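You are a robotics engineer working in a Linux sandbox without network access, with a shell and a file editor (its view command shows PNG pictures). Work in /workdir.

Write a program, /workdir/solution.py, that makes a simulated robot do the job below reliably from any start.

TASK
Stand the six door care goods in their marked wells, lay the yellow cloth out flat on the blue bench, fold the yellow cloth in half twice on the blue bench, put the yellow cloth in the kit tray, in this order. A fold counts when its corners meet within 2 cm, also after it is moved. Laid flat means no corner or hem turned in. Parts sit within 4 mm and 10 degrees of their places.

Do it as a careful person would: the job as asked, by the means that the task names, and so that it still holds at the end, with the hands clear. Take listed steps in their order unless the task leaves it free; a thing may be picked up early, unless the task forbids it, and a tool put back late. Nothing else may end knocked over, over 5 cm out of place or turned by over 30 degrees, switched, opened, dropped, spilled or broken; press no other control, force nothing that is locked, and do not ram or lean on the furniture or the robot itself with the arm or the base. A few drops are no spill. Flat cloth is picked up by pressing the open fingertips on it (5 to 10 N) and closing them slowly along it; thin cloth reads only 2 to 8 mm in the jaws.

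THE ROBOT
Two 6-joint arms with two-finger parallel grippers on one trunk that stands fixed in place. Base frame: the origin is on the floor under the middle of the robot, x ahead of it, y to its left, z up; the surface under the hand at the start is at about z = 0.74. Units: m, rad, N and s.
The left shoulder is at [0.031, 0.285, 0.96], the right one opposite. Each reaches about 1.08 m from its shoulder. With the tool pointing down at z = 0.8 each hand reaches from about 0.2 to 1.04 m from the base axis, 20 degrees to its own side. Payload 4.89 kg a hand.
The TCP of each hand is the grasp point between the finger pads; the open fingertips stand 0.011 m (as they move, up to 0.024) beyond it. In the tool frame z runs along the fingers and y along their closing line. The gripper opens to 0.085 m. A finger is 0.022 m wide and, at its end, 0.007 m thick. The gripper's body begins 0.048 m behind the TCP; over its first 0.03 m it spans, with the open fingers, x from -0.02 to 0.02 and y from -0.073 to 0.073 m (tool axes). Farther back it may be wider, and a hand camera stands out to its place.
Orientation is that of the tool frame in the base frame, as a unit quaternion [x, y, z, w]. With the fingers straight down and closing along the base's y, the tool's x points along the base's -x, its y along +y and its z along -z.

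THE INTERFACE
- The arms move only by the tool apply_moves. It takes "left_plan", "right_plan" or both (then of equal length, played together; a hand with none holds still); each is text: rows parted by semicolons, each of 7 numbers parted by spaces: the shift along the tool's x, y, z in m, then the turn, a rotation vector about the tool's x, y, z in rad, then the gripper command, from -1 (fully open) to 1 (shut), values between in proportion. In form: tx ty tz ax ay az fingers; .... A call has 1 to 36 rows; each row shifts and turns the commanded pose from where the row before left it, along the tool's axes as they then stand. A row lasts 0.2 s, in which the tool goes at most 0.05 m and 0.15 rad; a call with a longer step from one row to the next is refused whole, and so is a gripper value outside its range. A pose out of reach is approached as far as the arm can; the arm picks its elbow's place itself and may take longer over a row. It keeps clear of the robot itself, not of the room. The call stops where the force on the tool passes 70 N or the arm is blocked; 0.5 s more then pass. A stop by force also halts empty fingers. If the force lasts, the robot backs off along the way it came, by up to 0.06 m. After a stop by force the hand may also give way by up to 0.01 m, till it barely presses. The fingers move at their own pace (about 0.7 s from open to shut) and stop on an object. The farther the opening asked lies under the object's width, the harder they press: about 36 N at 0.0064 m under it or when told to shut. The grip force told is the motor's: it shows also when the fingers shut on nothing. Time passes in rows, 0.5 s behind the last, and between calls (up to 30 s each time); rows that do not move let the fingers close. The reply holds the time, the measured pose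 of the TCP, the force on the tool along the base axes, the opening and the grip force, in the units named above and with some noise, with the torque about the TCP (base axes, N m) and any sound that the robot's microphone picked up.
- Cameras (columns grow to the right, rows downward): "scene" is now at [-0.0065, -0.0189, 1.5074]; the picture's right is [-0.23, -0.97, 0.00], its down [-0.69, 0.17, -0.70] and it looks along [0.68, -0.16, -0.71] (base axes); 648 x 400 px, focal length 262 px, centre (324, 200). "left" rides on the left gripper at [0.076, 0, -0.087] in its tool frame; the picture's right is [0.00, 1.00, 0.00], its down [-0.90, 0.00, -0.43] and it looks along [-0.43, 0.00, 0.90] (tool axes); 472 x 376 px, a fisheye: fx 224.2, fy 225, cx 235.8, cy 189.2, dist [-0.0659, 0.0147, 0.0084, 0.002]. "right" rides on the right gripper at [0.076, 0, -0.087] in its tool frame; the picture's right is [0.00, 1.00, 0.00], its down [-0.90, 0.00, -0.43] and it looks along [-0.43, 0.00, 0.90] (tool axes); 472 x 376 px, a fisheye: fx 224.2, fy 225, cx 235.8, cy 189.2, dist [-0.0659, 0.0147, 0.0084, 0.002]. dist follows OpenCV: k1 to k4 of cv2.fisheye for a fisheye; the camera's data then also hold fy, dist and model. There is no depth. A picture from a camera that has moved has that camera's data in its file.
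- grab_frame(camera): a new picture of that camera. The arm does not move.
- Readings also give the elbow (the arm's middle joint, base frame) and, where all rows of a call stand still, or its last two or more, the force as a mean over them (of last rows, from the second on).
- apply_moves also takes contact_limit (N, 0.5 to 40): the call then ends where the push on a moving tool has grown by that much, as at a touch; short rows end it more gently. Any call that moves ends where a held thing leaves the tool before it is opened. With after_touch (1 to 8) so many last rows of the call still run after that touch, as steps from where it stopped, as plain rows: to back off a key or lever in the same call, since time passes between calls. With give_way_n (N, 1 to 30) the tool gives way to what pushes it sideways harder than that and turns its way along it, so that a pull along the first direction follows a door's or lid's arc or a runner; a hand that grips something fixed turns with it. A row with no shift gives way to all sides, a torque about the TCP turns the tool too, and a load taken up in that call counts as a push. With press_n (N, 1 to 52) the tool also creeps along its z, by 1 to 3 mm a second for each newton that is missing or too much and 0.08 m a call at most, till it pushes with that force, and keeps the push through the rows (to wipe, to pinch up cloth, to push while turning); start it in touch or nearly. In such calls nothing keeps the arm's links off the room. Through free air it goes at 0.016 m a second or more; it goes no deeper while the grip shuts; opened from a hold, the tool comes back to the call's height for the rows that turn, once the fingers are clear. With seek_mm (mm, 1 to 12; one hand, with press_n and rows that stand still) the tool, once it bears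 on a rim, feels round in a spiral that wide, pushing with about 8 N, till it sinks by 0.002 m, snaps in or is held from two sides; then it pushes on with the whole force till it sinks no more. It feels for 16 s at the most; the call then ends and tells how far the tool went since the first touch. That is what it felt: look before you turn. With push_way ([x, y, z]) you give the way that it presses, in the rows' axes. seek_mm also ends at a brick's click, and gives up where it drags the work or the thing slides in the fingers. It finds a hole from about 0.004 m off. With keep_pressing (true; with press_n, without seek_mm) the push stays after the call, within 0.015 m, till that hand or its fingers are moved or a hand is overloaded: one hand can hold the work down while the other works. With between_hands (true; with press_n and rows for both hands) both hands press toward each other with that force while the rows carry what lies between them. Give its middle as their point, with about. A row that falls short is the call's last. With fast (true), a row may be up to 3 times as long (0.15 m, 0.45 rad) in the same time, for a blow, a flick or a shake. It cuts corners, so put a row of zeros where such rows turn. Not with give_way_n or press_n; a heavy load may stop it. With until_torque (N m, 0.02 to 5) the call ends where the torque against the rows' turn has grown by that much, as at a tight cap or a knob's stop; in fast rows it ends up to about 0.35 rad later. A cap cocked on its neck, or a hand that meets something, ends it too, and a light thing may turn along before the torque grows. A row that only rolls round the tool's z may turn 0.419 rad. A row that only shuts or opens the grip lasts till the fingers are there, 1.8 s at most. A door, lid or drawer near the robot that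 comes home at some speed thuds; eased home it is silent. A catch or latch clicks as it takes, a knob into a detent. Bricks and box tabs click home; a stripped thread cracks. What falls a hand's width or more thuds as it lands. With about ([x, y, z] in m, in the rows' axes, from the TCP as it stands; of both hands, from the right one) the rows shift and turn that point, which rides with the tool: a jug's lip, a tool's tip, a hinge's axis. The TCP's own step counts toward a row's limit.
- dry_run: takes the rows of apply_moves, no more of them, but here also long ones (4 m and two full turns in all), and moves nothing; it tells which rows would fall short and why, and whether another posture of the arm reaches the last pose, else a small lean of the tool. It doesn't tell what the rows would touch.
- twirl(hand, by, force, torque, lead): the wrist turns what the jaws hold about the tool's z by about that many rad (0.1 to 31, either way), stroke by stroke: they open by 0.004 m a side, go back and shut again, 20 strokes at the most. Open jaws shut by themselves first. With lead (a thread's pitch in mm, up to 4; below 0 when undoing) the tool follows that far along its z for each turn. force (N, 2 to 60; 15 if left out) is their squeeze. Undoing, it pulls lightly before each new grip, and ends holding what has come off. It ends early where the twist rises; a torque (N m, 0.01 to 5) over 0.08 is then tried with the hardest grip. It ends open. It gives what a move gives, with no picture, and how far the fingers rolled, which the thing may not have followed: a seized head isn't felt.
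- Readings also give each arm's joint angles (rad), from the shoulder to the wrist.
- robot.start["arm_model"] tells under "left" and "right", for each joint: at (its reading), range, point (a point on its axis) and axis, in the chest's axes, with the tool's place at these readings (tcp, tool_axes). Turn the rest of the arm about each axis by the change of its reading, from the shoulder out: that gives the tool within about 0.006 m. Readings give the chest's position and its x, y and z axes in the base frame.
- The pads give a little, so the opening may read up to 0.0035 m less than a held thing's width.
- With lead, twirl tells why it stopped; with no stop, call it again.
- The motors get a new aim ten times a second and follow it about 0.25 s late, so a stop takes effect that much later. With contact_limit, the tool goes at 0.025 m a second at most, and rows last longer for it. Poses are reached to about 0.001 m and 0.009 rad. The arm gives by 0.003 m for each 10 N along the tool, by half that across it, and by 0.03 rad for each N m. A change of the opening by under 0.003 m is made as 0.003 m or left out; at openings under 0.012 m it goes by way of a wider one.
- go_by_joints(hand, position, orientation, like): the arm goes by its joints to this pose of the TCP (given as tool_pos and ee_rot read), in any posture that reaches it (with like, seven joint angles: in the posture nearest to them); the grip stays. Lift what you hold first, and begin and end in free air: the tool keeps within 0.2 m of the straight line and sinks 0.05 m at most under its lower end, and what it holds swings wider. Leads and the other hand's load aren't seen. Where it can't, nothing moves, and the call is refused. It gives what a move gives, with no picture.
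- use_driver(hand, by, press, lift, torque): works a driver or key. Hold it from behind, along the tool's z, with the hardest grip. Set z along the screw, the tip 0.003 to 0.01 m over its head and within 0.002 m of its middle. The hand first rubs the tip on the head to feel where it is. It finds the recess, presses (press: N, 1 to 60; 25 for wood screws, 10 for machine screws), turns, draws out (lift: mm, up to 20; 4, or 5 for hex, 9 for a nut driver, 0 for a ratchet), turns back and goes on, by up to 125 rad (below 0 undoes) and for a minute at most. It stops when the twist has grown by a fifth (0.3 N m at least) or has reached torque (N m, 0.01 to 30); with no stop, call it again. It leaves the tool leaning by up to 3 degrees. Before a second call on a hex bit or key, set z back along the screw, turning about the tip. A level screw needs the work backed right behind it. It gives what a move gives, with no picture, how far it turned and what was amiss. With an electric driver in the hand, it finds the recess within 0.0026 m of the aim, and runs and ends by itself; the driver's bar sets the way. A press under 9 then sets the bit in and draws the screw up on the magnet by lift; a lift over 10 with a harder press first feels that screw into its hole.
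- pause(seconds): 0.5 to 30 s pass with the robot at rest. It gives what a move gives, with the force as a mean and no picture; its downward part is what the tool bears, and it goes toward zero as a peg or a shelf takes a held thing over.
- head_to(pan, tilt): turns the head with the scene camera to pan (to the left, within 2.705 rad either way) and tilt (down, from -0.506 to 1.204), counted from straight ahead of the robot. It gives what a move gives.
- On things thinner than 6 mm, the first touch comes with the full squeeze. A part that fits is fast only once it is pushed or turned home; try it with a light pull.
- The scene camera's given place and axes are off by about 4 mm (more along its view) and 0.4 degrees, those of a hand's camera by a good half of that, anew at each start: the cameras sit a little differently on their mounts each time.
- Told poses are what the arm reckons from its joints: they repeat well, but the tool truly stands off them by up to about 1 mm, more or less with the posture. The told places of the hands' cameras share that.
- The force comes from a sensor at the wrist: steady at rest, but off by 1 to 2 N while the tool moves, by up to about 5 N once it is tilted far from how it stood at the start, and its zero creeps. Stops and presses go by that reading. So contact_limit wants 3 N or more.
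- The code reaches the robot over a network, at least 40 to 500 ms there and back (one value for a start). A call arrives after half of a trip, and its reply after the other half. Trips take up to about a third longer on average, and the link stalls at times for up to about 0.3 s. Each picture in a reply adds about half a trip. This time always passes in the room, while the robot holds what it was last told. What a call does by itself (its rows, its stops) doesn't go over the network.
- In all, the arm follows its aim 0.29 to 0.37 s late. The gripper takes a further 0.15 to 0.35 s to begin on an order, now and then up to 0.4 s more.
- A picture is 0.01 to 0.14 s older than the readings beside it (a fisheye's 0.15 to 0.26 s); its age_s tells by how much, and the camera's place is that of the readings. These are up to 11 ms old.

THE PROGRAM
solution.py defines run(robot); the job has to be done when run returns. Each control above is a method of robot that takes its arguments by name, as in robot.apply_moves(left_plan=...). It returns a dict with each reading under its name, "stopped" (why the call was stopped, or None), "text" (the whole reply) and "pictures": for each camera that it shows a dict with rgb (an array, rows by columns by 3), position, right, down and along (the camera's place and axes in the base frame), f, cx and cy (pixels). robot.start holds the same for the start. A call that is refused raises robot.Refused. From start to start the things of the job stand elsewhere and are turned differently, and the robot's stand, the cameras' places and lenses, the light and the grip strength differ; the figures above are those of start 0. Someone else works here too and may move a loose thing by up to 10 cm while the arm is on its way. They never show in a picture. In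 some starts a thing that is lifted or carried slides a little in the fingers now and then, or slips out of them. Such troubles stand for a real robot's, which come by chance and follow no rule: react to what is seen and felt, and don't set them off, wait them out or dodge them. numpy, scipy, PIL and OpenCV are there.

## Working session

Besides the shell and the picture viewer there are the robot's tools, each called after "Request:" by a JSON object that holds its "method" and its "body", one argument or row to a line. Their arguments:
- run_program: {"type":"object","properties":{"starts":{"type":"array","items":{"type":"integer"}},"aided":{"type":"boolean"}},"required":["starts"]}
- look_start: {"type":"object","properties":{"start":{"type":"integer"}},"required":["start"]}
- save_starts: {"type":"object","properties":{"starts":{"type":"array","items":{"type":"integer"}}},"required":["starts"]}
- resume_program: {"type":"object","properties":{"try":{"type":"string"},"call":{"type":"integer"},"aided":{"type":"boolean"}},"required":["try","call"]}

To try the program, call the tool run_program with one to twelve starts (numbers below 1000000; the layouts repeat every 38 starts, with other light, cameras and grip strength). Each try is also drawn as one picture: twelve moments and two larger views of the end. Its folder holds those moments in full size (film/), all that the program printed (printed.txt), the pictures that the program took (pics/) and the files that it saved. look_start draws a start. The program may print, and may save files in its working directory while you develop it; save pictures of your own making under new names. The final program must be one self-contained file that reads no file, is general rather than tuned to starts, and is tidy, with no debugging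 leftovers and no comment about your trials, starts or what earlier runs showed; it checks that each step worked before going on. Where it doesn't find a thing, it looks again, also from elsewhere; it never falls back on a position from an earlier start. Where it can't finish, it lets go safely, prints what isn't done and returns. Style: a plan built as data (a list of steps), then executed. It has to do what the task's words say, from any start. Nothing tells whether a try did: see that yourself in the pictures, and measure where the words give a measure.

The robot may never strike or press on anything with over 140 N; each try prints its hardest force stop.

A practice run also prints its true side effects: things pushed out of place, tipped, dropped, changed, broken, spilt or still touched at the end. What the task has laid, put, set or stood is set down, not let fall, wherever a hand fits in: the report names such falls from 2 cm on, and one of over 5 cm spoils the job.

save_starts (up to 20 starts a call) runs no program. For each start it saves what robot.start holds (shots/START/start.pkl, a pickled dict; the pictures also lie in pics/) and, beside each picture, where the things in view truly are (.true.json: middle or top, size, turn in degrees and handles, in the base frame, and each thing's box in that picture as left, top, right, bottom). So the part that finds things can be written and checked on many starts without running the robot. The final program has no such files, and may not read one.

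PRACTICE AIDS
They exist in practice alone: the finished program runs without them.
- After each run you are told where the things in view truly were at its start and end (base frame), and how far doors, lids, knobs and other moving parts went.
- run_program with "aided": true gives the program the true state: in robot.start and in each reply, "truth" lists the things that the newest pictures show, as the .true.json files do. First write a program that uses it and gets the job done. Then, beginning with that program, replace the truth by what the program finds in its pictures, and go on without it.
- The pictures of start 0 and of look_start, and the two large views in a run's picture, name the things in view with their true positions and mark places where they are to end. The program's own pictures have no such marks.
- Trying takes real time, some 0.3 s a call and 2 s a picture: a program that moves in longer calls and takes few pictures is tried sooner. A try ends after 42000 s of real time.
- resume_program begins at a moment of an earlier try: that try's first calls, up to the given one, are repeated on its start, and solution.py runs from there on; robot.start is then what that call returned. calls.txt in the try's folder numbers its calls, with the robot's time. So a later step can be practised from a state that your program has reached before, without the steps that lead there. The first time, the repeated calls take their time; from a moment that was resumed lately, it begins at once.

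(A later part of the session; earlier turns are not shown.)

```bash
cd /workdir && cat src/a_view.py src/b_rig.py
```

```text
"""Packs the door care kit: six goods into their wells, then the cloth, spread, folded twice and laid in the tray."""
from contextlib import suppress
from dataclasses import dataclass

import cv2
import numpy as np
from scipy import ndimage, optimize
from scipy.spatial.transform import Rotation as Rot

HANDS = ("left", "right")
SIDE = {"left": 1, "right": -1}
OTHER = {"left": "right", "right": "left"}
X, Y, Z = np.eye(3)
OPEN = 0.085
BENCH = 0.74
FRONT = 0.59
BENCH_COLOUR = np.array([115.0, 135.0, 170.0])


class Trouble(Exception):
    """A step did not do what it should."""


def unit(v):
    return np.asarray(v, float) / np.linalg.norm(v, axis=-1, keepdims=True)


def dot(a, b):
    return np.sum(a * b, -1, keepdims=True)


def at(xy, z=0.0):
    return np.array([xy[0], xy[1], z], float)


def across(v):
    """The level direction a quarter turn to the left of v."""
    return np.array([-v[1], v[0]])


def heading(angle):
    return np.array([np.cos(angle), np.sin(angle)])


class View:
    """A picture with its camera's geometry, its colours balanced on the blue bench."""

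    def __init__(self, pic, mount=np.zeros(6)):
        self.rgb = np.ascontiguousarray(pic["rgb"][..., :3]).astype(np.float32)
        self.told = np.array(pic["position"], float), np.array([pic["right"], pic["down"], pic["along"]], float)
        self.origin, self.axes = self.mounted(mount)
        self.focal = np.array([pic["f"], pic.get("fy", pic["f"])], float)
        self.centre = np.array([pic["cx"], pic["cy"]], float)
        self.dist = None if pic.get("dist") is None else np.array(pic["dist"], float)
        blurred = cv2.GaussianBlur(self.rgb, (0, 0), 0.8)
        self.pale_yellow = np.float32((blurred[..., :2].min(-1) > 243) & (blurred[..., 2] < 243))     # where red and green are clipped
        bench = self.sample(grid(0.62, 1.06, -0.62, 0.46, BENCH, 0.005)).reshape(-1, 3)
        bench = bench[(bench[:, 2] > 1.08 * bench[:, 0]) & (bench[:, 2] > 60)]
        if len(bench) > 50:
            usual, glare = np.median(bench, 0), np.clip((self.rgb - 225) / 30, 0, 1)
            self.rgb *= np.float32(BENCH_COLOUR / usual if usual[2] < 245 else 0.75)
            self.rgb += glare * (self.rgb.max(-1, keepdims=True) - self.rgb)

    def mounted(self, mount):
        """The camera's place and axes where it sits off its told ones by this shift and turn."""
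        origin, axes = self.told
        return origin + mount[:3] @ axes, Rot.from_rotvec(mount[3:]).as_matrix() @ axes

    def pixels(self, points):
        q = (np.asarray(points, float) - self.origin) @ self.axes.T
        if self.dist is None:
            return self.centre + self.focal * q[..., :2] / np.maximum(q[..., 2:], 1e-6)
        r = np.linalg.norm(q[..., :2], axis=-1, keepdims=True) + 1e-12
        angle = np.arctan2(r, q[..., 2:])
        return self.centre + self.focal * q[..., :2] / r * angle * np.polyval([*self.dist[::-1], 1], angle ** 2)

    def shows(self, points):
        """Which points lie in the picture, clear of its round border and of the gripper."""
        u, v = np.moveaxis(self.pixels(points) - self.centre, -1, 0)
        return (v > 12 - self.centre[1]) & (np.hypot(u, v) < 215) & (v < np.where(abs(u) < 60, 110, 25))

    def sample(self, points, image=None):
        """The picture's colours at an array of points (two or more leading axes)."""
        uv = self.pixels(points).astype(np.float32)
        flat = uv.reshape(len(uv), -1, 2)
        found = cv2.remap(self.rgb if image is None else image, flat[..., 0], flat[..., 1], cv2.INTER_LINEAR)
        return found.reshape(uv.shape[:-1] + found.shape[2:])


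def grid(x0, x1, y0, y1, z, step):
    gx, gy = np.meshgrid(np.arange(x0, x1, step), np.arange(y0, y1, step), indexing="ij")
    return np.stack([gx, gy, np.full_like(gx, z)], -1)


def upright(yaw=0.0):
    """Fingers straight down; at yaw 0 they close along y and the camera is on the robot's side."""
    return Rot.from_euler("z", yaw).as_matrix() @ np.diag([-1.0, 1.0, -1.0])


def attitude(R):
    """An orientation as tilt about x and y and yaw; between two of these the wrist never passes its stop."""
    axis = np.cross(-Z, R[:, 2])
    tilt = axis / np.sinc(np.arctan2(np.linalg.norm(axis), -R[2, 2]) / np.pi)
    camera = Rot.from_rotvec(-tilt).apply(R[:, 0])
    return np.array([*tilt[:2], np.arctan2(-camera[1], -camera[0])])


def orientation(tilt_x, tilt_y, yaw):
    return Rot.from_rotvec([tilt_x, tilt_y, 0]).as_matrix() @ upright(yaw)


def tip_reach(gap):
    """How far the fingertips stand beyond the TCP at this opening."""
    return 0.011 + 0.013 * (1 - (gap / OPEN) ** 2.2)


def posture(hand, p, R):
    """The shoulder's pan in this pose, and how much farther the arm could stretch."""
    wrist = np.asarray(p, float) - 0.242 * R[:, 2] - [0.06, 0.42 * SIDE[hand], 0.96]
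    pan = np.arctan2(wrist[1], wrist[0]) + SIDE[hand] * np.arcsin(min(1.0, 0.134 / np.hypot(*wrist[:2])))
    normal = at(across(heading(pan)))
    wrist = wrist - 0.1 * unit(np.cross(R[:, 2], normal))
    return pan, 0.8165 - np.linalg.norm(wrist - normal * (wrist @ normal))


class Rig:
    """Moves the hands through poses given in the base frame."""

    def __init__(self, robot):
        self.robot = robot
        self.now = robot.start
        self.aim = {h: self.pose(h) for h in HANDS}
        self.gap = {h: OPEN for h in HANDS}
        self.mount = {h: np.zeros(6) for h in HANDS}

    def pose(self, hand):
        return np.array(self.now[hand + "_tool_pos"], float), Rot.from_quat(self.now[hand + "_ee_rot"]).as_matrix()

    def width(self, hand):
        return self.now[hand + "_grip_width"]

    def look(self, camera):
        self.robot.pause(seconds=0.5)
        return View(self.robot.grab_frame(camera=camera)["pictures"][camera], self.mount[camera])

    def move(self, ways, speed=0.22, rows=1, **options):
        """ways: for each hand its stations (position, orientation, opening); None keeps a value."""
        last = {h: (*self.aim[h], self.gap[h]) for h in ways}
        tracks = {h: [] for h in ways}
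        for leg in zip(*ways.values()):
            goals = {h: [old if new is None else new for old, new in zip(last[h], (*station, None, None, None))]
                     for h, station in zip(ways, leg)}
            turns = {h: attitude(goals[h][1]) - attitude(last[h][1]) for h in ways}
            count = int(np.ceil(max([rows] + [(np.hypot(*turn[:2]) + abs(turn[2])) / 0.145 for turn in turns.values()]
                                    + [np.linalg.norm(goals[h][0] - last[h][0]) / (0.2 * speed) for h in ways]) - 1e-6))
            for h in ways:
                (p0, R0, g0), (p1, R1, g1) = last[h], goals[h]
                tracks[h] += [(p0 + (p1 - p0) * s, orientation(*attitude(R0) + turns[h] * s), g0 + (g1 - g0) * s)
                              for s in np.arange(1, count + 1) / count]
                last[h] = (np.array(p1, float), R1, g1)
        total = len(next(iter(tracks.values())))
        for first in range(0, total, 35):
            part = {h: track[first:first + 35] for h, track in tracks.items()}
            if not self.play({h: track + track[-1:] * (not options) for h, track in part.items()}, options):
                return False
        return True

    def play(self, tracks, options):
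        """Runs one call. False where it ended at a touch that was asked for; any other stop is trouble."""
        plans = {}
        for h, track in tracks.items():
            (p0, R0), rows = self.aim[h], []
            for p, R, gap in track:
                row = [*(R0.T @ (p - p0)), *Rot.from_matrix(R0.T @ R).as_rotvec(), np.clip(1 - 2 * gap / OPEN, -1, 1)]
                rows.append(" ".join(f"{v:.6f}" for v in row))
                p0, R0 = p, R
            plans[h + "_plan"] = ";".join(rows)
        try:
            self.now = self.robot.apply_moves(**plans, **options)
        except self.robot.Refused as refusal:
            raise Trouble(f"a move was refused: {refusal}")
        for h, track in tracks.items():
            self.aim[h], self.gap[h] = self.pose(h), track[-1][2]
        stopped, off = self.now["stopped"], max(np.linalg.norm(self.aim[h][0] - tracks[h][-1][0]) for h in tracks)
        if stopped and "contact_limit" in options:
            return False
        if stopped or (off > 0.015 and "press_n" not in options):
            raise Trouble(stopped or "a hand fell short of its aim")
        return True

    def hold_still(self, hands, rows, gap=None, **options):
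        self.move({h: [(None, None, gap)] for h in hands}, rows=rows, **options)

    def rise(self, hand, z):
        if self.aim[hand][0][2] < z - 0.005:
            self.move({hand: [(at(self.aim[hand][0], z),)]})

    def set_gap(self, hands, gap):
        try:
            self.move({h: [(None, None, gap), ()] for h in hands})
        except Trouble:
            self.move({h: [(None, None, gap), ()] for h in hands})
```

Request:
{"method": "run_program", "body": {
  "starts": [148,149,150,151,152,153,154,155,156,157,158,159]
}}

```text
start 148: the program ran to its end; ended at 1379 s after 732 calls; force stops 1, the hardest at 83 N; side effects: none; picture: runs/053_start148/film.png
truly, at the start (base frame, m): white wax stick middle [0.85, 0.197, 0.767], turned -69.0 degrees; beige wax stick middle [0.775, 0.277, 0.767], turned -51.0 degrees; red wax stick middle [0.781, 0.346, 0.767], turned 54.0 degrees; brown wax stick middle [0.834, 0.407, 0.767], turned -148.0 degrees; door oil bottle middle [0.793, 0.48, 0.78], turned -118.0 degrees; green wax tin middle [0.7, 0.231, 0.757], turned 163.0 degrees; yellow cloth middle [0.838, -0.032, 0.758], its own corners [[0.741, 0.013, 0.746], [0.749, -0.064, 0.756], [0.927, -0.053, 0.741], [0.854, 0.054, 0.741]], 27% lying open; blue bench top [0.84, -0.08, 0.74], turned -90.0 degrees; kit tray top [0.762, -0.33, 0.746], turned -90.0 degrees; kit tray middle [0.795, -0.33, 0.755], turned -90.0 degrees; care kit leaflet middle [0.987, 0.3, 0.873], turned -90.0 degrees
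truly, at the end (base frame, m): white wax stick middle [0.904, -0.237, 0.773], turned -69.0 degrees; beige wax stick middle [0.904, -0.268, 0.773], turned -48.0 degrees; red wax stick middle [0.903, -0.299, 0.773], turned 51.0 degrees; brown wax stick middle [0.903, -0.33, 0.773], turned -149.0 degrees; door oil bottle middle [0.903, -0.366, 0.786], turned -114.0 degrees; green wax tin middle [0.901, -0.414, 0.763], turned 162.0 degrees; yellow cloth middle [0.759, -0.33, 0.749], its own corners [[0.687, -0.402, 0.75], [0.69, -0.401, 0.748], [0.691, -0.402, 0.747], [0.691, -0.399, 0.751]], 26% lying open; blue bench top [0.84, -0.08, 0.74], turned -90.0 degrees; kit tray top [0.763, -0.328, 0.746], turned -91.0 degrees; kit tray middle [0.796, -0.329, 0.755], turned -91.0 degrees; care kit leaflet middle [0.987, 0.3, 0.873], turned -90.0 degrees
turn the cloth lengthwise: the cloth lies loose, not long
lay the cloth out flat: stopped in row 7 (right hand): the force on the tool passed its limit at 83 N (the readings are from after the stop); the commanded pose is now the measured one
lay the cloth out flat: the cloth does not lie flat yet
lay the cloth out flat: the cloth does not lie flat yet
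lay the cloth out flat: the cloth does not lie flat yet

start 149: the program ran to its end; ended at 938 s after 463 calls; force stops 0; side effects: none; picture: runs/053_start149/film.png
truly, at the start (base frame, m): white wax stick middle [0.712, 0.469, 0.767], turned 112.0 degrees; beige wax stick middle [0.78, 0.204, 0.767], turned -93.0 degrees; red wax stick middle [0.819, 0.075, 0.767], turned 139.0 degrees; brown wax stick middle [0.731, 0.119, 0.767], turned 148.0 degrees; door oil bottle middle [0.759, 0.304, 0.78], turned 51.0 degrees; green wax tin middle [0.637, 0.419, 0.757], turned -95.0 degrees; yellow cloth middle [0.864, -0.074, 0.758], its own corners [[0.802, 0.013, 0.75], [0.772, -0.054, 0.757], [0.934, -0.142, 0.741], [0.921, -0.013, 0.745]], 28% lying open; blue bench top [0.84, -0.08, 0.74], turned -90.0 degrees; kit tray top [0.762, -0.33, 0.746], turned -90.0 degrees; kit tray middle [0.795, -0.33, 0.755], turned -90.0 degrees; care kit leaflet middle [0.959, 0.293, 0.873], turned -92.0 degrees
truly, at the end (base frame, m): white wax stick middle [0.904, -0.238, 0.773], turned 117.0 degrees; beige wax stick middle [0.904, -0.269, 0.773], turned -107.0 degrees; red wax stick middle [0.904, -0.3, 0.773], turned 138.0 degrees; brown wax stick middle [0.903, -0.331, 0.773], turned 153.0 degrees; door oil bottle middle [0.903, -0.368, 0.786], turned 51.0 degrees; green wax tin middle [0.903, -0.416, 0.763], turned -99.0 degrees; yellow cloth middle [0.758, -0.332, 0.749], its own corners [[0.689, -0.405, 0.751], [0.69, -0.402, 0.747], [0.69, -0.403, 0.748], [0.688, -0.403, 0.749]], 26% lying open; blue bench top [0.84, -0.08, 0.74], turned -90.0 degrees; kit tray top [0.763, -0.33, 0.746], turned -90.0 degrees; kit tray middle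 [0.796, -0.331, 0.755], turned -90.0 degrees; care kit leaflet middle [0.959, 0.293, 0.873], turned -92.0 degrees
stand good 3 of 6 in its well: stopped in row 4 (right hand): the held thing left the tool; the commanded pose is now the measured one
stand good 6 of 6 in its well: stopped in row 17 (left hand): the held thing left the tool; the commanded pose is now the measured one

start 150: the program ran to its end; ended at 975 s after 510 calls; force stops 0; side effects: none; picture: runs/053_start150/film.png
truly, at the start (base frame, m): white wax stick middle [0.725, 0.39, 0.767], turned 84.0 degrees; beige wax stick middle [0.661, 0.415, 0.767], turned -130.0 degrees; red wax stick middle [0.844, 0.344, 0.767], turned -139.0 degrees; brown wax stick middle [0.7, 0.229, 0.767], turned -139.0 degrees; door oil bottle middle [0.786, 0.442, 0.78], turned 154.0 degrees; green wax tin middle [0.768, 0.329, 0.757], turned -34.0 degrees; yellow cloth middle [0.875, -0.027, 0.755], its own corners [[0.805, 0.032, 0.741], [0.779, -0.057, 0.75], [0.972, -0.076, 0.741], [0.909, 0.049, 0.742]], 29% lying open; blue bench top [0.84, -0.08, 0.74], turned -90.0 degrees; kit tray top [0.762, -0.33, 0.746], turned -90.0 degrees; kit tray middle [0.795, -0.33, 0.755], turned -90.0 degrees; care kit leaflet middle [0.987, 0.3, 0.873], turned -90.0 degrees
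truly, at the end (base frame, m): white wax stick middle [0.9, -0.239, 0.773], turned 82.0 degrees; beige wax stick middle [0.9, -0.27, 0.773], turned -135.0 degrees; red wax stick middle [0.9, -0.301, 0.773], turned -140.0 degrees; brown wax stick middle [0.9, -0.332, 0.773], turned -140.0 degrees; door oil bottle middle [0.899, -0.369, 0.786], turned 154.0 degrees; green wax tin middle [0.898, -0.416, 0.763], turned -13.0 degrees; yellow cloth middle [0.754, -0.334, 0.749], its own corners [[0.682, -0.404, 0.749], [0.686, -0.406, 0.747], [0.684, -0.406, 0.747], [0.683, -0.403, 0.748]], 27% lying open; blue bench top [0.84, -0.08, 0.74], turned -90.0 degrees; kit tray top [0.76, -0.332, 0.746], turned -90.0 degrees; kit tray middle [0.793, -0.332, 0.755], turned -90.0 degrees; care kit leaflet middle [0.987, 0.3, 0.873], turned -90.0 degrees
stand good 2 of 6 in its well: stopped in row 30 (right hand): the held thing left the tool; the commanded pose is now the measured one
stand good 3 of 6 in its well: stopped in row 26 (right hand): the held thing left the tool; the commanded pose is now the measured one
stand good 5 of 6 in its well: stopped in row 10 (right hand): the held thing left the tool; the commanded pose is now the measured one

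start 151: the program ran to its end; ended at 1064 s after 475 calls; force stops 0; side effects: none; picture: runs/053_start151/film.png
truly, at the start (base frame, m): white wax stick middle [0.754, 0.413, 0.767], turned 34.0 degrees; beige wax stick middle [0.794, 0.298, 0.767], turned 69.0 degrees; red wax stick middle [0.662, 0.283, 0.767], turned 88.0 degrees; brown wax stick middle [0.698, 0.463, 0.767], turned -149.0 degrees; door oil bottle middle [0.749, 0.136, 0.78], turned -93.0 degrees; green wax tin middle [0.689, 0.227, 0.757], turned 41.0 degrees; yellow cloth middle [0.795, -0.054, 0.756], its own corners [[0.715, 0.005, 0.741], [0.699, -0.073, 0.749], [0.888, -0.096, 0.741], [0.837, 0.044, 0.741]], 28% lying open; blue bench top [0.84, -0.08, 0.74], turned -90.0 degrees; kit tray top [0.762, -0.33, 0.746], turned -90.0 degrees; care kit leaflet middle [0.959, 0.305, 0.873], turned -92.0 degrees; kit tray middle [0.795, -0.33, 0.755], turned -90.0 degrees
truly, at the end (base frame, m): white wax stick middle [0.902, -0.239, 0.773], turned 35.0 degrees; beige wax stick middle [0.902, -0.27, 0.773], turned 71.0 degrees; red wax stick middle [0.902, -0.301, 0.773], turned 87.0 degrees; brown wax stick middle [0.902, -0.332, 0.773], turned -150.0 degrees; door oil bottle middle [0.901, -0.369, 0.786], turned -94.0 degrees; green wax tin middle [0.899, -0.417, 0.763], turned 43.0 degrees; yellow cloth middle [0.759, -0.33, 0.749], its own corners [[0.691, -0.402, 0.749], [0.692, -0.403, 0.747], [0.69, -0.403, 0.748], [0.69, -0.401, 0.749]], 26% lying open; blue bench top [0.84, -0.08, 0.74], turned -90.0 degrees; kit tray top [0.762, -0.332, 0.746], turned -90.0 degrees; kit tray middle [0.795, -0.332, 0.755], turned -90.0 degrees; care kit leaflet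 middle [0.959, 0.305, 0.873], turned -92.0 degrees
stand good 2 of 6 in its well: the green wax tin is not in the jaws

start 152: the program ran to its end; ended at 1200 s after 582 calls; force stops 0; side effects: none; picture: runs/053_start152/film.png
truly, at the start (base frame, m): white wax stick middle [0.744, 0.108, 0.767], turned 76.0 degrees; beige wax stick middle [0.73, 0.176, 0.767], turned 12.0 degrees; red wax stick middle [0.764, 0.327, 0.767], turned 148.0 degrees; brown wax stick middle [0.705, 0.312, 0.767], turned -165.0 degrees; door oil bottle middle [0.688, 0.37, 0.78], turned -162.0 degrees; green wax tin middle [0.659, 0.184, 0.757], turned -47.0 degrees; yellow cloth middle [0.873, -0.061, 0.756], its own corners [[0.787, -0.009, 0.742], [0.779, -0.093, 0.75], [0.965, -0.078, 0.741], [0.93, 0.036, 0.741]], 27% lying open; blue bench top [0.84, -0.08, 0.74], turned -90.0 degrees; kit tray top [0.762, -0.33, 0.746], turned -90.0 degrees; care kit leaflet middle [0.976, 0.297, 0.873], turned -89.0 degrees; kit tray middle [0.795, -0.33, 0.755], turned -90.0 degrees
truly, at the end (base frame, m): white wax stick middle [0.899, -0.237, 0.773], turned 74.0 degrees; beige wax stick middle [0.899, -0.268, 0.773], turned 3.0 degrees; red wax stick middle [0.899, -0.3, 0.773], turned 152.0 degrees; brown wax stick middle [0.899, -0.331, 0.773], turned -168.0 degrees; door oil bottle middle [0.899, -0.367, 0.786], turned -154.0 degrees; green wax tin middle [0.897, -0.415, 0.763], turned -45.0 degrees; yellow cloth middle [0.754, -0.33, 0.749], its own corners [[0.681, -0.398, 0.752], [0.684, -0.399, 0.747], [0.684, -0.401, 0.747], [0.683, -0.397, 0.753]], 27% lying open; blue bench top [0.84, -0.08, 0.74], turned -90.0 degrees; kit tray top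 [0.759, -0.33, 0.746], turned -90.0 degrees; kit tray middle [0.792, -0.33, 0.755], turned -90.0 degrees; care kit leaflet middle [0.976, 0.297, 0.873], turned -89.0 degrees
stand good 2 of 6 in its well: stopped in row 21 (right hand): the held thing left the tool; the commanded pose is now the measured one
stand good 4 of 6 in its well: stopped in row 11 (right hand): the held thing left the tool; the commanded pose is now the measured one
stand good 5 of 6 in its well: stopped in row 23 (right hand): the held thing left the tool; the commanded pose is now the measured one
stand good 6 of 6 in its well: stopped in row 3 (right hand): the held thing left the tool; the commanded pose is now the measured one
fold the cloth in half: a hand has missed the cloth or a layer of it
fold the cloth in half: the hem sits askew in the jaws

start 153: the program ran to its end; ended at 918 s after 444 calls; force stops 0; side effects: none; picture: runs/053_start153/film.png
truly, at the start (base frame, m): white wax stick middle [0.658, 0.097, 0.767], turned 109.0 degrees; beige wax stick middle [0.803, 0.363, 0.767], turned -48.0 degrees; red wax stick middle [0.765, 0.333, 0.767], turned 7.0 degrees; brown wax stick middle [0.771, 0.115, 0.767], turned -96.0 degrees; door oil bottle middle [0.666, 0.402, 0.78], turned 154.0 degrees; green wax tin middle [0.81, 0.231, 0.757], turned 30.0 degrees; yellow cloth middle [0.868, -0.049, 0.76], its own corners [[0.805, -0.012, 0.741], [0.777, -0.068, 0.75], [0.967, -0.059, 0.743], [0.924, 0.031, 0.748]], 24% lying open; blue bench top [0.84, -0.08, 0.74], turned -90.0 degrees; kit tray top [0.762, -0.33, 0.746], turned -90.0 degrees; kit tray middle [0.795, -0.33, 0.755], turned -90.0 degrees
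truly, at the end (base frame, m): white wax stick middle [0.9, -0.238, 0.773], turned 113.0 degrees; beige wax stick middle [0.9, -0.269, 0.773], turned -54.0 degrees; red wax stick middle [0.9, -0.3, 0.773], turned 7.0 degrees; brown wax stick middle [0.9, -0.331, 0.773], turned -96.0 degrees; door oil bottle middle [0.9, -0.367, 0.786], turned 149.0 degrees; green wax tin middle [0.898, -0.415, 0.763], turned 26.0 degrees; yellow cloth middle [0.756, -0.334, 0.749], its own corners [[0.687, -0.405, 0.75], [0.685, -0.402, 0.747], [0.685, -0.402, 0.748], [0.685, -0.403, 0.749]], 27% lying open; blue bench top [0.84, -0.08, 0.74], turned -90.0 degrees; kit tray top [0.76, -0.331, 0.746], turned -90.0 degrees; kit tray middle [0.793, -0.331, 0.755], turned -90.0 degrees; care kit leaflet middle [0.987, 0.3, 0.873], turned -90.0 degrees

start 154: the program ran to its end; ended at 929 s after 450 calls; force stops 0; side effects: none; picture: runs/053_start154/film.png
truly, at the start (base frame, m): white wax stick middle [0.797, 0.241, 0.767], turned -97.0 degrees; beige wax stick middle [0.739, 0.277, 0.767], turned 25.0 degrees; red wax stick middle [0.671, 0.471, 0.767], turned -143.0 degrees; brown wax stick middle [0.745, 0.168, 0.767], turned -6.0 degrees; door oil bottle middle [0.845, 0.196, 0.78], turned -95.0 degrees; green wax tin middle [0.771, 0.426, 0.757], turned 77.0 degrees; yellow cloth middle [0.795, -0.07, 0.755], its own corners [[0.709, -0.049, 0.741], [0.695, -0.118, 0.749], [0.876, -0.065, 0.741], [0.849, 0.037, 0.748]], 32% lying open; blue bench top [0.84, -0.08, 0.74], turned -90.0 degrees; kit tray top [0.762, -0.33, 0.746], turned -90.0 degrees; kit tray middle [0.795, -0.33, 0.755], turned -90.0 degrees; care kit leaflet middle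 [0.99, 0.298, 0.873], turned -89.0 degrees
truly, at the end (base frame, m): white wax stick middle [0.901, -0.238, 0.773], turned -102.0 degrees; beige wax stick middle [0.901, -0.269, 0.773], turned 29.0 degrees; red wax stick middle [0.901, -0.3, 0.773], turned -135.0 degrees; brown wax stick middle [0.9, -0.331, 0.773], turned -5.0 degrees; door oil bottle middle [0.9, -0.368, 0.786], turned -96.0 degrees; green wax tin middle [0.899, -0.415, 0.763], turned 80.0 degrees; yellow cloth middle [0.757, -0.332, 0.749], its own corners [[0.686, -0.402, 0.749], [0.688, -0.403, 0.747], [0.686, -0.402, 0.747], [0.686, -0.4, 0.748]], 24% lying open; blue bench top [0.84, -0.08, 0.74], turned -90.0 degrees; kit tray top [0.761, -0.33, 0.746], turned -90.0 degrees; kit tray middle [0.794, -0.33, 0.755], turned -90.0 degrees; care kit leaflet middle [0.99, 0.298, 0.873], turned -89.0 degrees

start 155: the program ran to its end; ended at 865 s after 446 calls; force stops 0; side effects: none; picture: runs/053_start155/film.png
truly, at the start (base frame, m): white wax stick middle [0.753, 0.373, 0.767], turned 31.0 degrees; beige wax stick middle [0.704, 0.142, 0.767], turned -77.0 degrees; red wax stick middle [0.811, 0.284, 0.767], turned -136.0 degrees; brown wax stick middle [0.76, 0.188, 0.767], turned 13.0 degrees; door oil bottle middle [0.796, 0.063, 0.78], turned 169.0 degrees; green wax tin middle [0.638, 0.333, 0.757], turned -1.0 degrees; yellow cloth middle [0.826, -0.051, 0.757], its own corners [[0.76, 0.028, 0.741], [0.723, -0.044, 0.75], [0.907, -0.117, 0.741], [0.86, 0.028, 0.748]], 30% lying open; blue bench top [0.84, -0.08, 0.74], turned -90.0 degrees; kit tray top [0.762, -0.33, 0.746], turned -90.0 degrees; kit tray middle [0.795, -0.33, 0.755],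 turned -90.0 degrees; care kit leaflet middle [0.989, 0.293, 0.873], turned -89.0 degrees
truly, at the end (base frame, m): white wax stick middle [0.902, -0.238, 0.773], turned 23.0 degrees; beige wax stick middle [0.902, -0.269, 0.773], turned -78.0 degrees; red wax stick middle [0.902, -0.3, 0.773], turned -140.0 degrees; brown wax stick middle [0.902, -0.331, 0.773], turned 12.0 degrees; door oil bottle middle [0.901, -0.368, 0.786], turned 169.0 degrees; green wax tin middle [0.899, -0.415, 0.763], turned -1.0 degrees; yellow cloth middle [0.757, -0.329, 0.749], its own corners [[0.69, -0.403, 0.749], [0.693, -0.402, 0.747], [0.69, -0.404, 0.748], [0.691, -0.401, 0.749]], 26% lying open; blue bench top [0.84, -0.08, 0.74], turned -90.0 degrees; kit tray top [0.762, -0.33, 0.746], turned -90.0 degrees; kit tray middle [0.795, -0.331, 0.755], turned -90.0 degrees; care kit leaflet middle [0.989, 0.293, 0.873], turned -89.0 degrees
lay the cloth out flat: a hand has missed the cloth or a layer of it

start 156: the program ran to its end; ended at 972 s after 481 calls; force stops 0; side effects: none; picture: runs/053_start156/film.png
truly, at the start (base frame, m): white wax stick middle [0.82, 0.347, 0.767], turned -83.0 degrees; beige wax stick middle [0.751, 0.383, 0.767], turned -8.0 degrees; red wax stick middle [0.736, 0.305, 0.767], turned -149.0 degrees; brown wax stick middle [0.804, 0.265, 0.767], turned -114.0 degrees; door oil bottle middle [0.752, 0.456, 0.78], turned 20.0 degrees; green wax tin middle [0.677, 0.27, 0.757], turned 14.0 degrees; yellow cloth middle [0.811, -0.033, 0.755], its own corners [[0.724, 0.029, 0.741], [0.707, -0.053, 0.749], [0.887, -0.078, 0.741], [0.89, 0.059, 0.741]], 36% lying open; blue bench top [0.84, -0.08, 0.74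], turned -90.0 degrees; kit tray top [0.762, -0.33, 0.746], turned -90.0 degrees; kit tray middle [0.795, -0.33, 0.755], turned -90.0 degrees; care kit leaflet middle [0.954, 0.301, 0.873], turned -91.0 degrees
truly, at the end (base frame, m): white wax stick middle [0.902, -0.239, 0.773], turned -88.0 degrees; beige wax stick middle [0.902, -0.269, 0.773], turned -8.0 degrees; red wax stick middle [0.902, -0.301, 0.773], turned -149.0 degrees; brown wax stick middle [0.901, -0.332, 0.773], turned -121.0 degrees; door oil bottle middle [0.901, -0.369, 0.786], turned 19.0 degrees; green wax tin middle [0.899, -0.416, 0.763], turned 12.0 degrees; yellow cloth middle [0.756, -0.331, 0.749], its own corners [[0.686, -0.402, 0.749], [0.688, -0.402, 0.747], [0.686, -0.403, 0.748], [0.685, -0.402, 0.748]], 27% lying open; blue bench top [0.84, -0.08, 0.74], turned -90.0 degrees; kit tray top [0.761, -0.331, 0.746], turned -90.0 degrees; kit tray middle [0.794, -0.331, 0.755], turned -90.0 degrees; care kit leaflet middle [0.954, 0.301, 0.873], turned -91.0 degrees
stand good 1 of 6 in its well: the green wax tin is not in the jaws

start 157: the program ran to its end; ended at 846 s after 471 calls; force stops 0; side effects: none; picture: runs/053_start157/film.png
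truly, at the start (base frame, m): white wax stick middle [0.793, 0.209, 0.767], turned -104.0 degrees; beige wax stick middle [0.789, 0.348, 0.767], turned -106.0 degrees; red wax stick middle [0.678, 0.265, 0.767], turned 48.0 degrees; brown wax stick middle [0.823, 0.45, 0.767], turned -98.0 degrees; door oil bottle middle [0.838, 0.254, 0.78], turned 2.0 degrees; green wax tin middle [0.717, 0.356, 0.757], turned -126.0 degrees; yellow cloth middle [0.799, -0.073, 0.757], its own corners [[0.697, -0.037, 0.741], [0.706, -0.121, 0.749], [0.876, -0.061, 0.741], [0.825, 0.031, 0.741]], 30% lying open; blue bench top [0.84, -0.08, 0.74], turned -90.0 degrees; kit tray top [0.762, -0.33, 0.746], turned -90.0 degrees; kit tray middle [0.795, -0.33, 0.755], turned -90.0 degrees; care kit leaflet middle [0.986, 0.307, 0.873], turned -88.0 degrees
truly, at the end (base frame, m): white wax stick middle [0.902, -0.239, 0.773], turned -105.0 degrees; beige wax stick middle [0.902, -0.27, 0.773], turned -97.0 degrees; red wax stick middle [0.902, -0.301, 0.773], turned 50.0 degrees; brown wax stick middle [0.902, -0.332, 0.773], turned -98.0 degrees; door oil bottle middle [0.902, -0.369, 0.786], turned 5.0 degrees; green wax tin middle [0.901, -0.417, 0.763], turned -124.0 degrees; yellow cloth middle [0.759, -0.335, 0.749], its own corners [[0.688, -0.408, 0.749], [0.692, -0.405, 0.747], [0.689, -0.405, 0.748], [0.688, -0.406, 0.749]], 26% lying open; blue bench top [0.84, -0.08, 0.74], turned -90.0 degrees; kit tray top [0.762, -0.332, 0.746], turned -90.0 degrees; kit tray middle [0.795, -0.332, 0.755], turned -90.0 degrees; care kit leaflet middle [0.986, 0.307, 0.873], turned -88.0 degrees
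stand good 5 of 6 in its well: stopped in row 4 (right hand): the held thing left the tool; the commanded pose is now the measured one

start 158: the program ran to its end; ended at 856 s after 448 calls; force stops 0; side effects: none; picture: runs/053_start158/film.png
truly, at the start (base frame, m): white wax stick middle [0.641, 0.253, 0.767], turned -125.0 degrees; beige wax stick middle [0.845, 0.302, 0.767], turned 173.0 degrees; red wax stick middle [0.698, 0.157, 0.767], turned -52.0 degrees; brown wax stick middle [0.732, 0.301, 0.767], turned 48.0 degrees; door oil bottle middle [0.84, 0.136, 0.78], turned -47.0 degrees; green wax tin middle [0.806, 0.383, 0.757], turned -6.0 degrees; yellow cloth middle [0.776, -0.054, 0.757], its own corners [[0.72, 0.011, 0.741], [0.675, -0.03, 0.755], [0.845, -0.099, 0.741], [0.847, 0.01, 0.741]], 30% lying open; blue bench top [0.84, -0.08, 0.74], turned -90.0 degrees; kit tray top [0.762, -0.33, 0.746], turned -90.0 degrees; kit tray middle [0.795, -0.33, 0.755], turned -90.0 degrees; care kit leaflet middle [0.987, 0.295, 0.873], turned -89.0 degrees
truly, at the end (base frame, m): white wax stick middle [0.9, -0.235, 0.773], turned -117.0 degrees; beige wax stick middle [0.9, -0.266, 0.773], turned 171.0 degrees; red wax stick middle [0.9, -0.297, 0.773], turned -51.0 degrees; brown wax stick middle [0.9, -0.328, 0.773], turned 45.0 degrees; door oil bottle middle [0.9, -0.365, 0.786], turned -51.0 degrees; green wax tin middle [0.898, -0.412, 0.763], turned -10.0 degrees; yellow cloth middle [0.758, -0.329, 0.749], its own corners [[0.692, -0.405, 0.749], [0.694, -0.403, 0.747], [0.69, -0.402, 0.747], [0.691, -0.403, 0.748]], 27% lying open; blue bench top [0.84, -0.08, 0.74], turned -90.0 degrees; kit tray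 top [0.76, -0.328, 0.746], turned -90.0 degrees; kit tray middle [0.793, -0.328, 0.755], turned -90.0 degrees; care kit leaflet middle [0.987, 0.295, 0.873], turned -89.0 degrees

start 159: the program ran to its end; ended at 821 s after 436 calls; force stops 0; side effects: none; picture: runs/053_start159/film.png
truly, at the start (base frame, m): white wax stick middle [0.768, 0.113, 0.767], turned -114.0 degrees; beige wax stick middle [0.675, 0.37, 0.767], turned 87.0 degrees; red wax stick middle [0.655, 0.121, 0.767], turned -24.0 degrees; brown wax stick middle [0.783, 0.411, 0.767], turned -86.0 degrees; door oil bottle middle [0.628, 0.305, 0.78], turned -171.0 degrees; green wax tin middle [0.812, 0.268, 0.757], turned 61.0 degrees; yellow cloth middle [0.806, -0.082, 0.757], its own corners [[0.749, -0.001, 0.741], [0.704, -0.057, 0.76], [0.869, -0.135, 0.741], [0.896, -0.017, 0.741]], 33% lying open; kit tray top [0.762, -0.33, 0.746], turned -90.0 degrees; kit tray middle [0.795, -0.33, 0.755], turned -90.0 degrees
truly, at the end (base frame, m): white wax stick middle [0.904, -0.24, 0.773], turned -120.0 degrees; beige wax stick middle [0.903, -0.27, 0.773], turned 78.0 degrees; red wax stick middle [0.903, -0.302, 0.773], turned -25.0 degrees; brown wax stick middle [0.903, -0.333, 0.773], turned -86.0 degrees; door oil bottle middle [0.903, -0.37, 0.786], turned -176.0 degrees; green wax tin middle [0.9, -0.417, 0.763], turned 61.0 degrees; yellow cloth middle [0.76, -0.33, 0.749], its own corners [[0.693, -0.405, 0.749], [0.694, -0.405, 0.747], [0.693, -0.405, 0.748], [0.694, -0.402, 0.749]], 26% lying open; blue bench top [0.84, -0.08, 0.74], turned -90.0 degrees; kit tray top [0.763, -0.331, 0.746], turned -91.0 degrees; kit tray middle [0.796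, -0.331, 0.755], turned -91.0 degrees; care kit leaflet middle [0.987, 0.3, 0.873], turned -90.0 degrees
```

```bash
cd /workdir && cat dev/verify.py && cat dev/f1.py && ls runs/053_start148 && cat runs/053_start148/printed.txt
```

```text
# verify.py RUN starts... : top views of the flat / folded / stowed cloth from the program's own pictures -> pics/m.png
import sys,glob,json,numpy as np,cv2
sys.path.insert(0,'/workdir'); import solution as S
run=sys.argv[1]; rows=[]
for s in sys.argv[2:]:
    seq=[]
    for f in sorted(glob.glob(f'/workdir/runs/{run}_start{s}/pics/*_right.json'),key=lambda f:int(f.split('/')[-1].split('_')[0])):
        p=json.load(open(f)); z=p['position'][2]
        if abs(p['right'][0]+1)>.02 or not (abs(z-1.117)<.006 or abs(z-1.027)<.004): continue
        p['rgb']=cv2.imread(f[:-4]+'png')[...,::-1]; v=S.View(p)
        try: o=S.Outline(v,.743,least=.08)
        except S.Trouble: continue
        seq.append((f.split('/')[-1][:3],o.shape(1.5),v,o))
    names=[q[1] for q in seq]; w=max(i for i,n in enumerate(names) if n=='wide')
    pick=[seq[w-1],seq[w],seq[-2],seq[-1]]; ims=[]
    print(s,' '.join(n[:2] for n in names))
    for k,(n,sh,v,o) in enumerate(pick):
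        if k<3: print('    ',n,sh,'area %.3f'%o.area,'sides',(o.lengths*1000).round(),'corner lack',(o.blunt*1000).round(),'near x',o.corners[[0,3],0].round(3))
        cx,cy=(o.middle if k<3 else (.795,-.33)); h=.175 if k in(0,1,3) else .12
        im=np.clip(v.sample(S.grid(cx-h,cx+h-1e-6,cy-h,cy+h-1e-6,.743 if k<3 else .755,2*h/235)),0,255).astype(np.uint8)[::-1,::-1,::-1].copy()
        cv2.putText(im,f'{s} {sh if k<3 else "end"}',(3,13),0,.45,(255,255,255),1); ims.append(im[:235,:235])
    rows.append(np.hstack(ims))
if len(rows)%2: rows.append(0*rows[0])
cv2.imwrite('/workdir/pics/m.png',np.vstack([np.hstack(rows[i:i+2]) for i in range(0,len(rows),2)]))
# f1.py RUN... : first fold from the program's own pictures: lower hem's offset from the hands, and the outline afterwards
import sys,glob,json,numpy as np,cv2
sys.path.insert(0,'/workdir'); import solution as S
def V(f):
    p=json.load(open(f)); p['rgb']=cv2.imread(f[:-4]+'png')[...,::-1]; return S.View(p),p
hem=.604
for run in sys.argv[1:]:
  for d in sorted(glob.glob(f'/workdir/runs/{run}_start*'),key=lambda d:int(d.split('start')[-1])):
    fs=sorted([f for f in glob.glob(d+'/pics/*.json') if 'true' not in f and 'scene' not in f],key=lambda f:int(f.split('/')[-1].split('_')[0]))
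    P=[json.load(open(f)) for f in fs]
    for i,p in enumerate(P[:-2]):
        if fs[i].endswith('left.json') and abs(p['position'][2]-.855)<.006 and abs(p['position'][0]-.558)<.01 and p['position'][1]-P[i+1]['position'][1]>.38:
            mid=(p['position'][1]+P[i+1]['position'][1])/2
            try:
                t=[S.Outline(V(fs[i+j])[0],.74,(hem-.03,hem+.08,mid+sg*.146-.05,mid+sg*.146+.05)).tips[k] for j,k,sg in((0,0,1),(1,3,-1))]
                o=S.Outline(V(fs[i+2])[0],.743,least=.08)
            except S.Trouble as e: print(d,e); continue
            print(run,d.split('start')[-1],'lower dy %3.0f'%(1000*((t[0][1]+t[1][1])/2-mid)),'dx L %3.0f R %3.0f'%(1000*(t[0][0]-hem),1000*(t[1][0]-hem)),'| len',(o.lengths*1000).round().astype(int),'blunt',(o.blunt*1000).round().astype(int)[[0,3]],'near-far %3.0f'%(1000*(o.lengths[3]-o.lengths[1])))
calls.txt
film
film.png
pics
printed.txt
solution.py
turn the cloth lengthwise: the cloth lies loose, not long
lay the cloth out flat: stopped in row 7 (right hand): the force on the tool passed its limit at 83 N (the readings are from after the stop); the commanded pose is now the measured one
lay the cloth out flat: the cloth does not lie flat yet
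lay the cloth out flat: the cloth does not lie flat yet
lay the cloth out flat: the cloth does not lie flat yet
```

View /workdir/runs/053_start148/film.png

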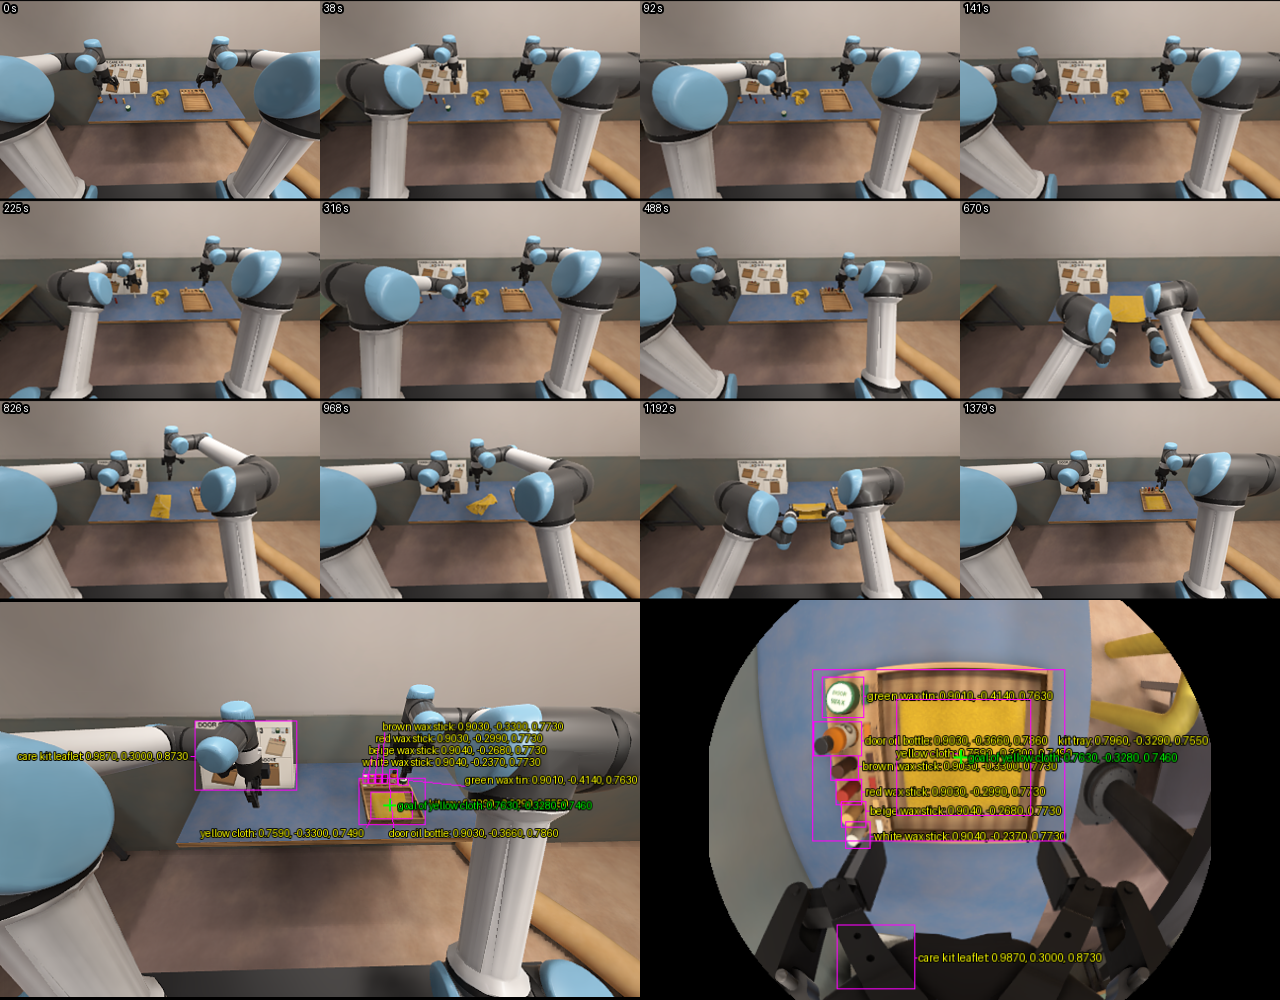

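```bash
cd /workdir && export OMP_NUM_THREADS=1 && python dev/verify.py 053 148 149 150 151 152 153 154 155 156 157 158 159 && cp pics/m.png pics/m053.png && python dev/f1.py 053; cmp solution.py runs/053_start148/solution.py && echo same
```

```text
148 lo lo lo fl wi lo lo lo lo lo lo lo lo lo lo lo lo lo lo lo lo lo lo lo lo fl wi lo qu qu
     670 flat area 0.985 sides [288. 290. 293. 284.] corner lack [10.  1.  1.  6.] near x [0.603 0.6  ]
     710 wide area 0.497 sides [143. 293. 144. 292.] corner lack [3. 2. 2. 1.] near x [0.597 0.598]
     758 quarter area 0.259 sides [150. 146. 150. 143.] corner lack [1. 1. 3. 0.] near x [0.604 0.6  ]
149 lo lo lo fl wi lo qu qu
     393 flat area 1.011 sides [292. 293. 295. 290.] corner lack [4. 3. 0. 1.] near x [0.6   0.601]
     432 wide area 0.511 sides [144. 297. 147. 295.] corner lack [2. 3. 3. 1.] near x [0.601 0.598]
     482 quarter area 0.271 sides [152. 150. 153. 147.] corner lack [1. 1. 2. 3.] near x [0.602 0.607]
150 lo lo lo fl wi lo qu qu
     440 flat area 1.008 sides [292. 292. 293. 291.] corner lack [4. 3. 1. 2.] near x [0.604 0.597]
     479 wide area 0.511 sides [146. 296. 145. 296.] corner lack [1. 4. 3. 0.] near x [0.599 0.6  ]
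     528 quarter area 0.267 sides [150. 150. 152. 147.] corner lack [1. 2. 2. 3.] near x [0.597 0.606]
151 lo lo lo fl wi lo qu qu
     407 flat area 1.014 sides [295. 292. 293. 291.] corner lack [6. 2. 0. 2.] near x [0.606 0.606]
     446 wide area 0.511 sides [146. 295. 146. 296.] corner lack [3. 4. 2. 1.] near x [0.605 0.602]
     496 quarter area 0.270 sides [153. 151. 153. 146.] corner lack [1. 1. 2. 3.] near x [0.6   0.613]
152 lo lo lo fl lo fl fl wi lo qu qu
     522 flat area 1.000 sides [294. 288. 292. 290.] corner lack [4. 8. 1. 3.] near x [0.61 0.61]
     557 wide area 0.502 sides [145. 292. 144. 293.] corner lack [2. 2. 3. 2.] near x [0.605 0.602]
     606 quarter area 0.262 sides [150. 149. 150. 145.] corner lack [0. 1. 3. 5.] near x [0.608 0.608]
153 lo lo lo fl wi lo qu qu
     373 flat area 0.980 sides [288. 288. 290. 286.] corner lack [4. 2. 1. 2.] near x [0.605 0.601]
     413 wide area 0.496 sides [144. 293. 144. 289.] corner lack [2. 5. 3. 1.] near x [0.604 0.603]
     463 quarter area 0.258 sides [150. 145. 149. 145.] corner lack [2. 1. 2. 3.] near x [0.599 0.608]
154 lo lo lo fl wi lo qu qu
     379 flat area 0.979 sides [288. 286. 291. 288.] corner lack [4. 4. 1. 5.] near x [0.611 0.604]
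     419 wide area 0.494 sides [144. 290. 143. 290.] corner lack [1. 3. 2. 2.] near x [0.601 0.601]
     469 quarter area 0.255 sides [149. 147. 148. 142.] corner lack [1. 1. 2. 2.] near x [0.603 0.61 ]
155 lo lo lo lo lo fl wi lo qu qu
     375 flat area 1.053 sides [301. 298. 299. 297.] corner lack [5. 4. 0. 4.] near x [0.6   0.601]
     415 wide area 0.530 sides [148. 301. 149. 300.] corner lack [1. 4. 3. 2.] near x [0.598 0.599]
     464 quarter area 0.281 sides [154. 155. 157. 150.] corner lack [1. 3. 2. 2.] near x [0.597 0.611]
156 lo lo lo fl wi lo qu qu
     411 flat area 1.018 sides [293. 292. 296. 292.] corner lack [5. 2. 1. 5.] near x [0.607 0.606]
     451 wide area 0.515 sides [147. 296. 146. 297.] corner lack [3. 2. 2. 1.] near x [0.604 0.603]
     500 quarter area 0.269 sides [152. 152. 151. 146.] corner lack [0. 1. 2. 1.] near x [0.604 0.604]
157 lo lo lo fl wi lo qu qu
     399 flat area 1.032 sides [294. 296. 297. 294.] corner lack [3. 2. 1. 4.] near x [0.598 0.601]
     439 wide area 0.517 sides [147. 299. 146. 298.] corner lack [1. 3. 2. 0.] near x [0.602 0.599]
     488 quarter area 0.274 sides [154. 150. 154. 148.] corner lack [1. 1. 1. 1.] near x [0.596 0.609]
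158 lo lo lo fl wi lo qu qu
     375 flat area 1.027 sides [296. 294. 296. 292.] corner lack [5. 3. 1. 2.] near x [0.596 0.599]
     415 wide area 0.522 sides [148. 300. 147. 298.] corner lack [3. 4. 3. 1.] near x [0.599 0.599]
     464 quarter area 0.276 sides [154. 152. 154. 149.] corner lack [1. 1. 3. 2.] near x [0.595 0.61 ]
159 lo lo lo fl wi lo qu qu
     363 flat area 0.999 sides [293. 290. 291. 288.] corner lack [5. 3. 1. 1.] near x [0.605 0.599]
     403 wide area 0.505 sides [146. 296. 144. 293.] corner lack [0. 4. 3. 0.] near x [0.601 0.598]
     453 quarter area 0.262 sides [151. 148. 150. 145.] corner lack [1. 1. 3. 1.] near x [0.599 0.61 ]
053 148 lower dy  -1 dx L  -3 R   0 | len [146 291 149 296] blunt [ 8 11] near-far   4
053 148 lower dy  -2 dx L  -4 R  -2 | len [143 293 144 292] blunt [3 1] near-far  -1
053 149 lower dy  -2 dx L   3 R  -5 | len [144 297 147 295] blunt [2 1] near-far  -2
053 150 lower dy  -4 dx L  -1 R  -3 | len [146 296 145 296] blunt [1 0] near-far   0
053 151 lower dy   0 dx L   1 R  -2 | len [146 295 146 296] blunt [3 1] near-far   2
053 152 lower dy   0 dx L   5 R   2 | len [145 292 144 293] blunt [2 2] near-far   2
053 153 lower dy  -2 dx L  -1 R   0 | len [144 293 144 289] blunt [2 1] near-far  -3
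053 154 lower dy  -3 dx L   2 R   1 | len [144 290 143 290] blunt [1 2] near-far  -0
053 155 lower dy  -1 dx L  -4 R  -8 | len [148 301 149 300] blunt [1 2] near-far  -1
053 156 lower dy   1 dx L  -1 R  -3 | len [147 296 146 297] blunt [3 1] near-far   1
053 157 lower dy  -2 dx L   3 R  -3 | len [147 299 146 298] blunt [1 0] near-far  -1
053 158 lower dy  -6 dx L  -5 R  -4 | len [148 300 147 298] blunt [3 1] near-far  -2
053 159 lower dy  -5 dx L   0 R  -1 | len [146 296 144 293] blunt [0 0] near-far  -3
same
```

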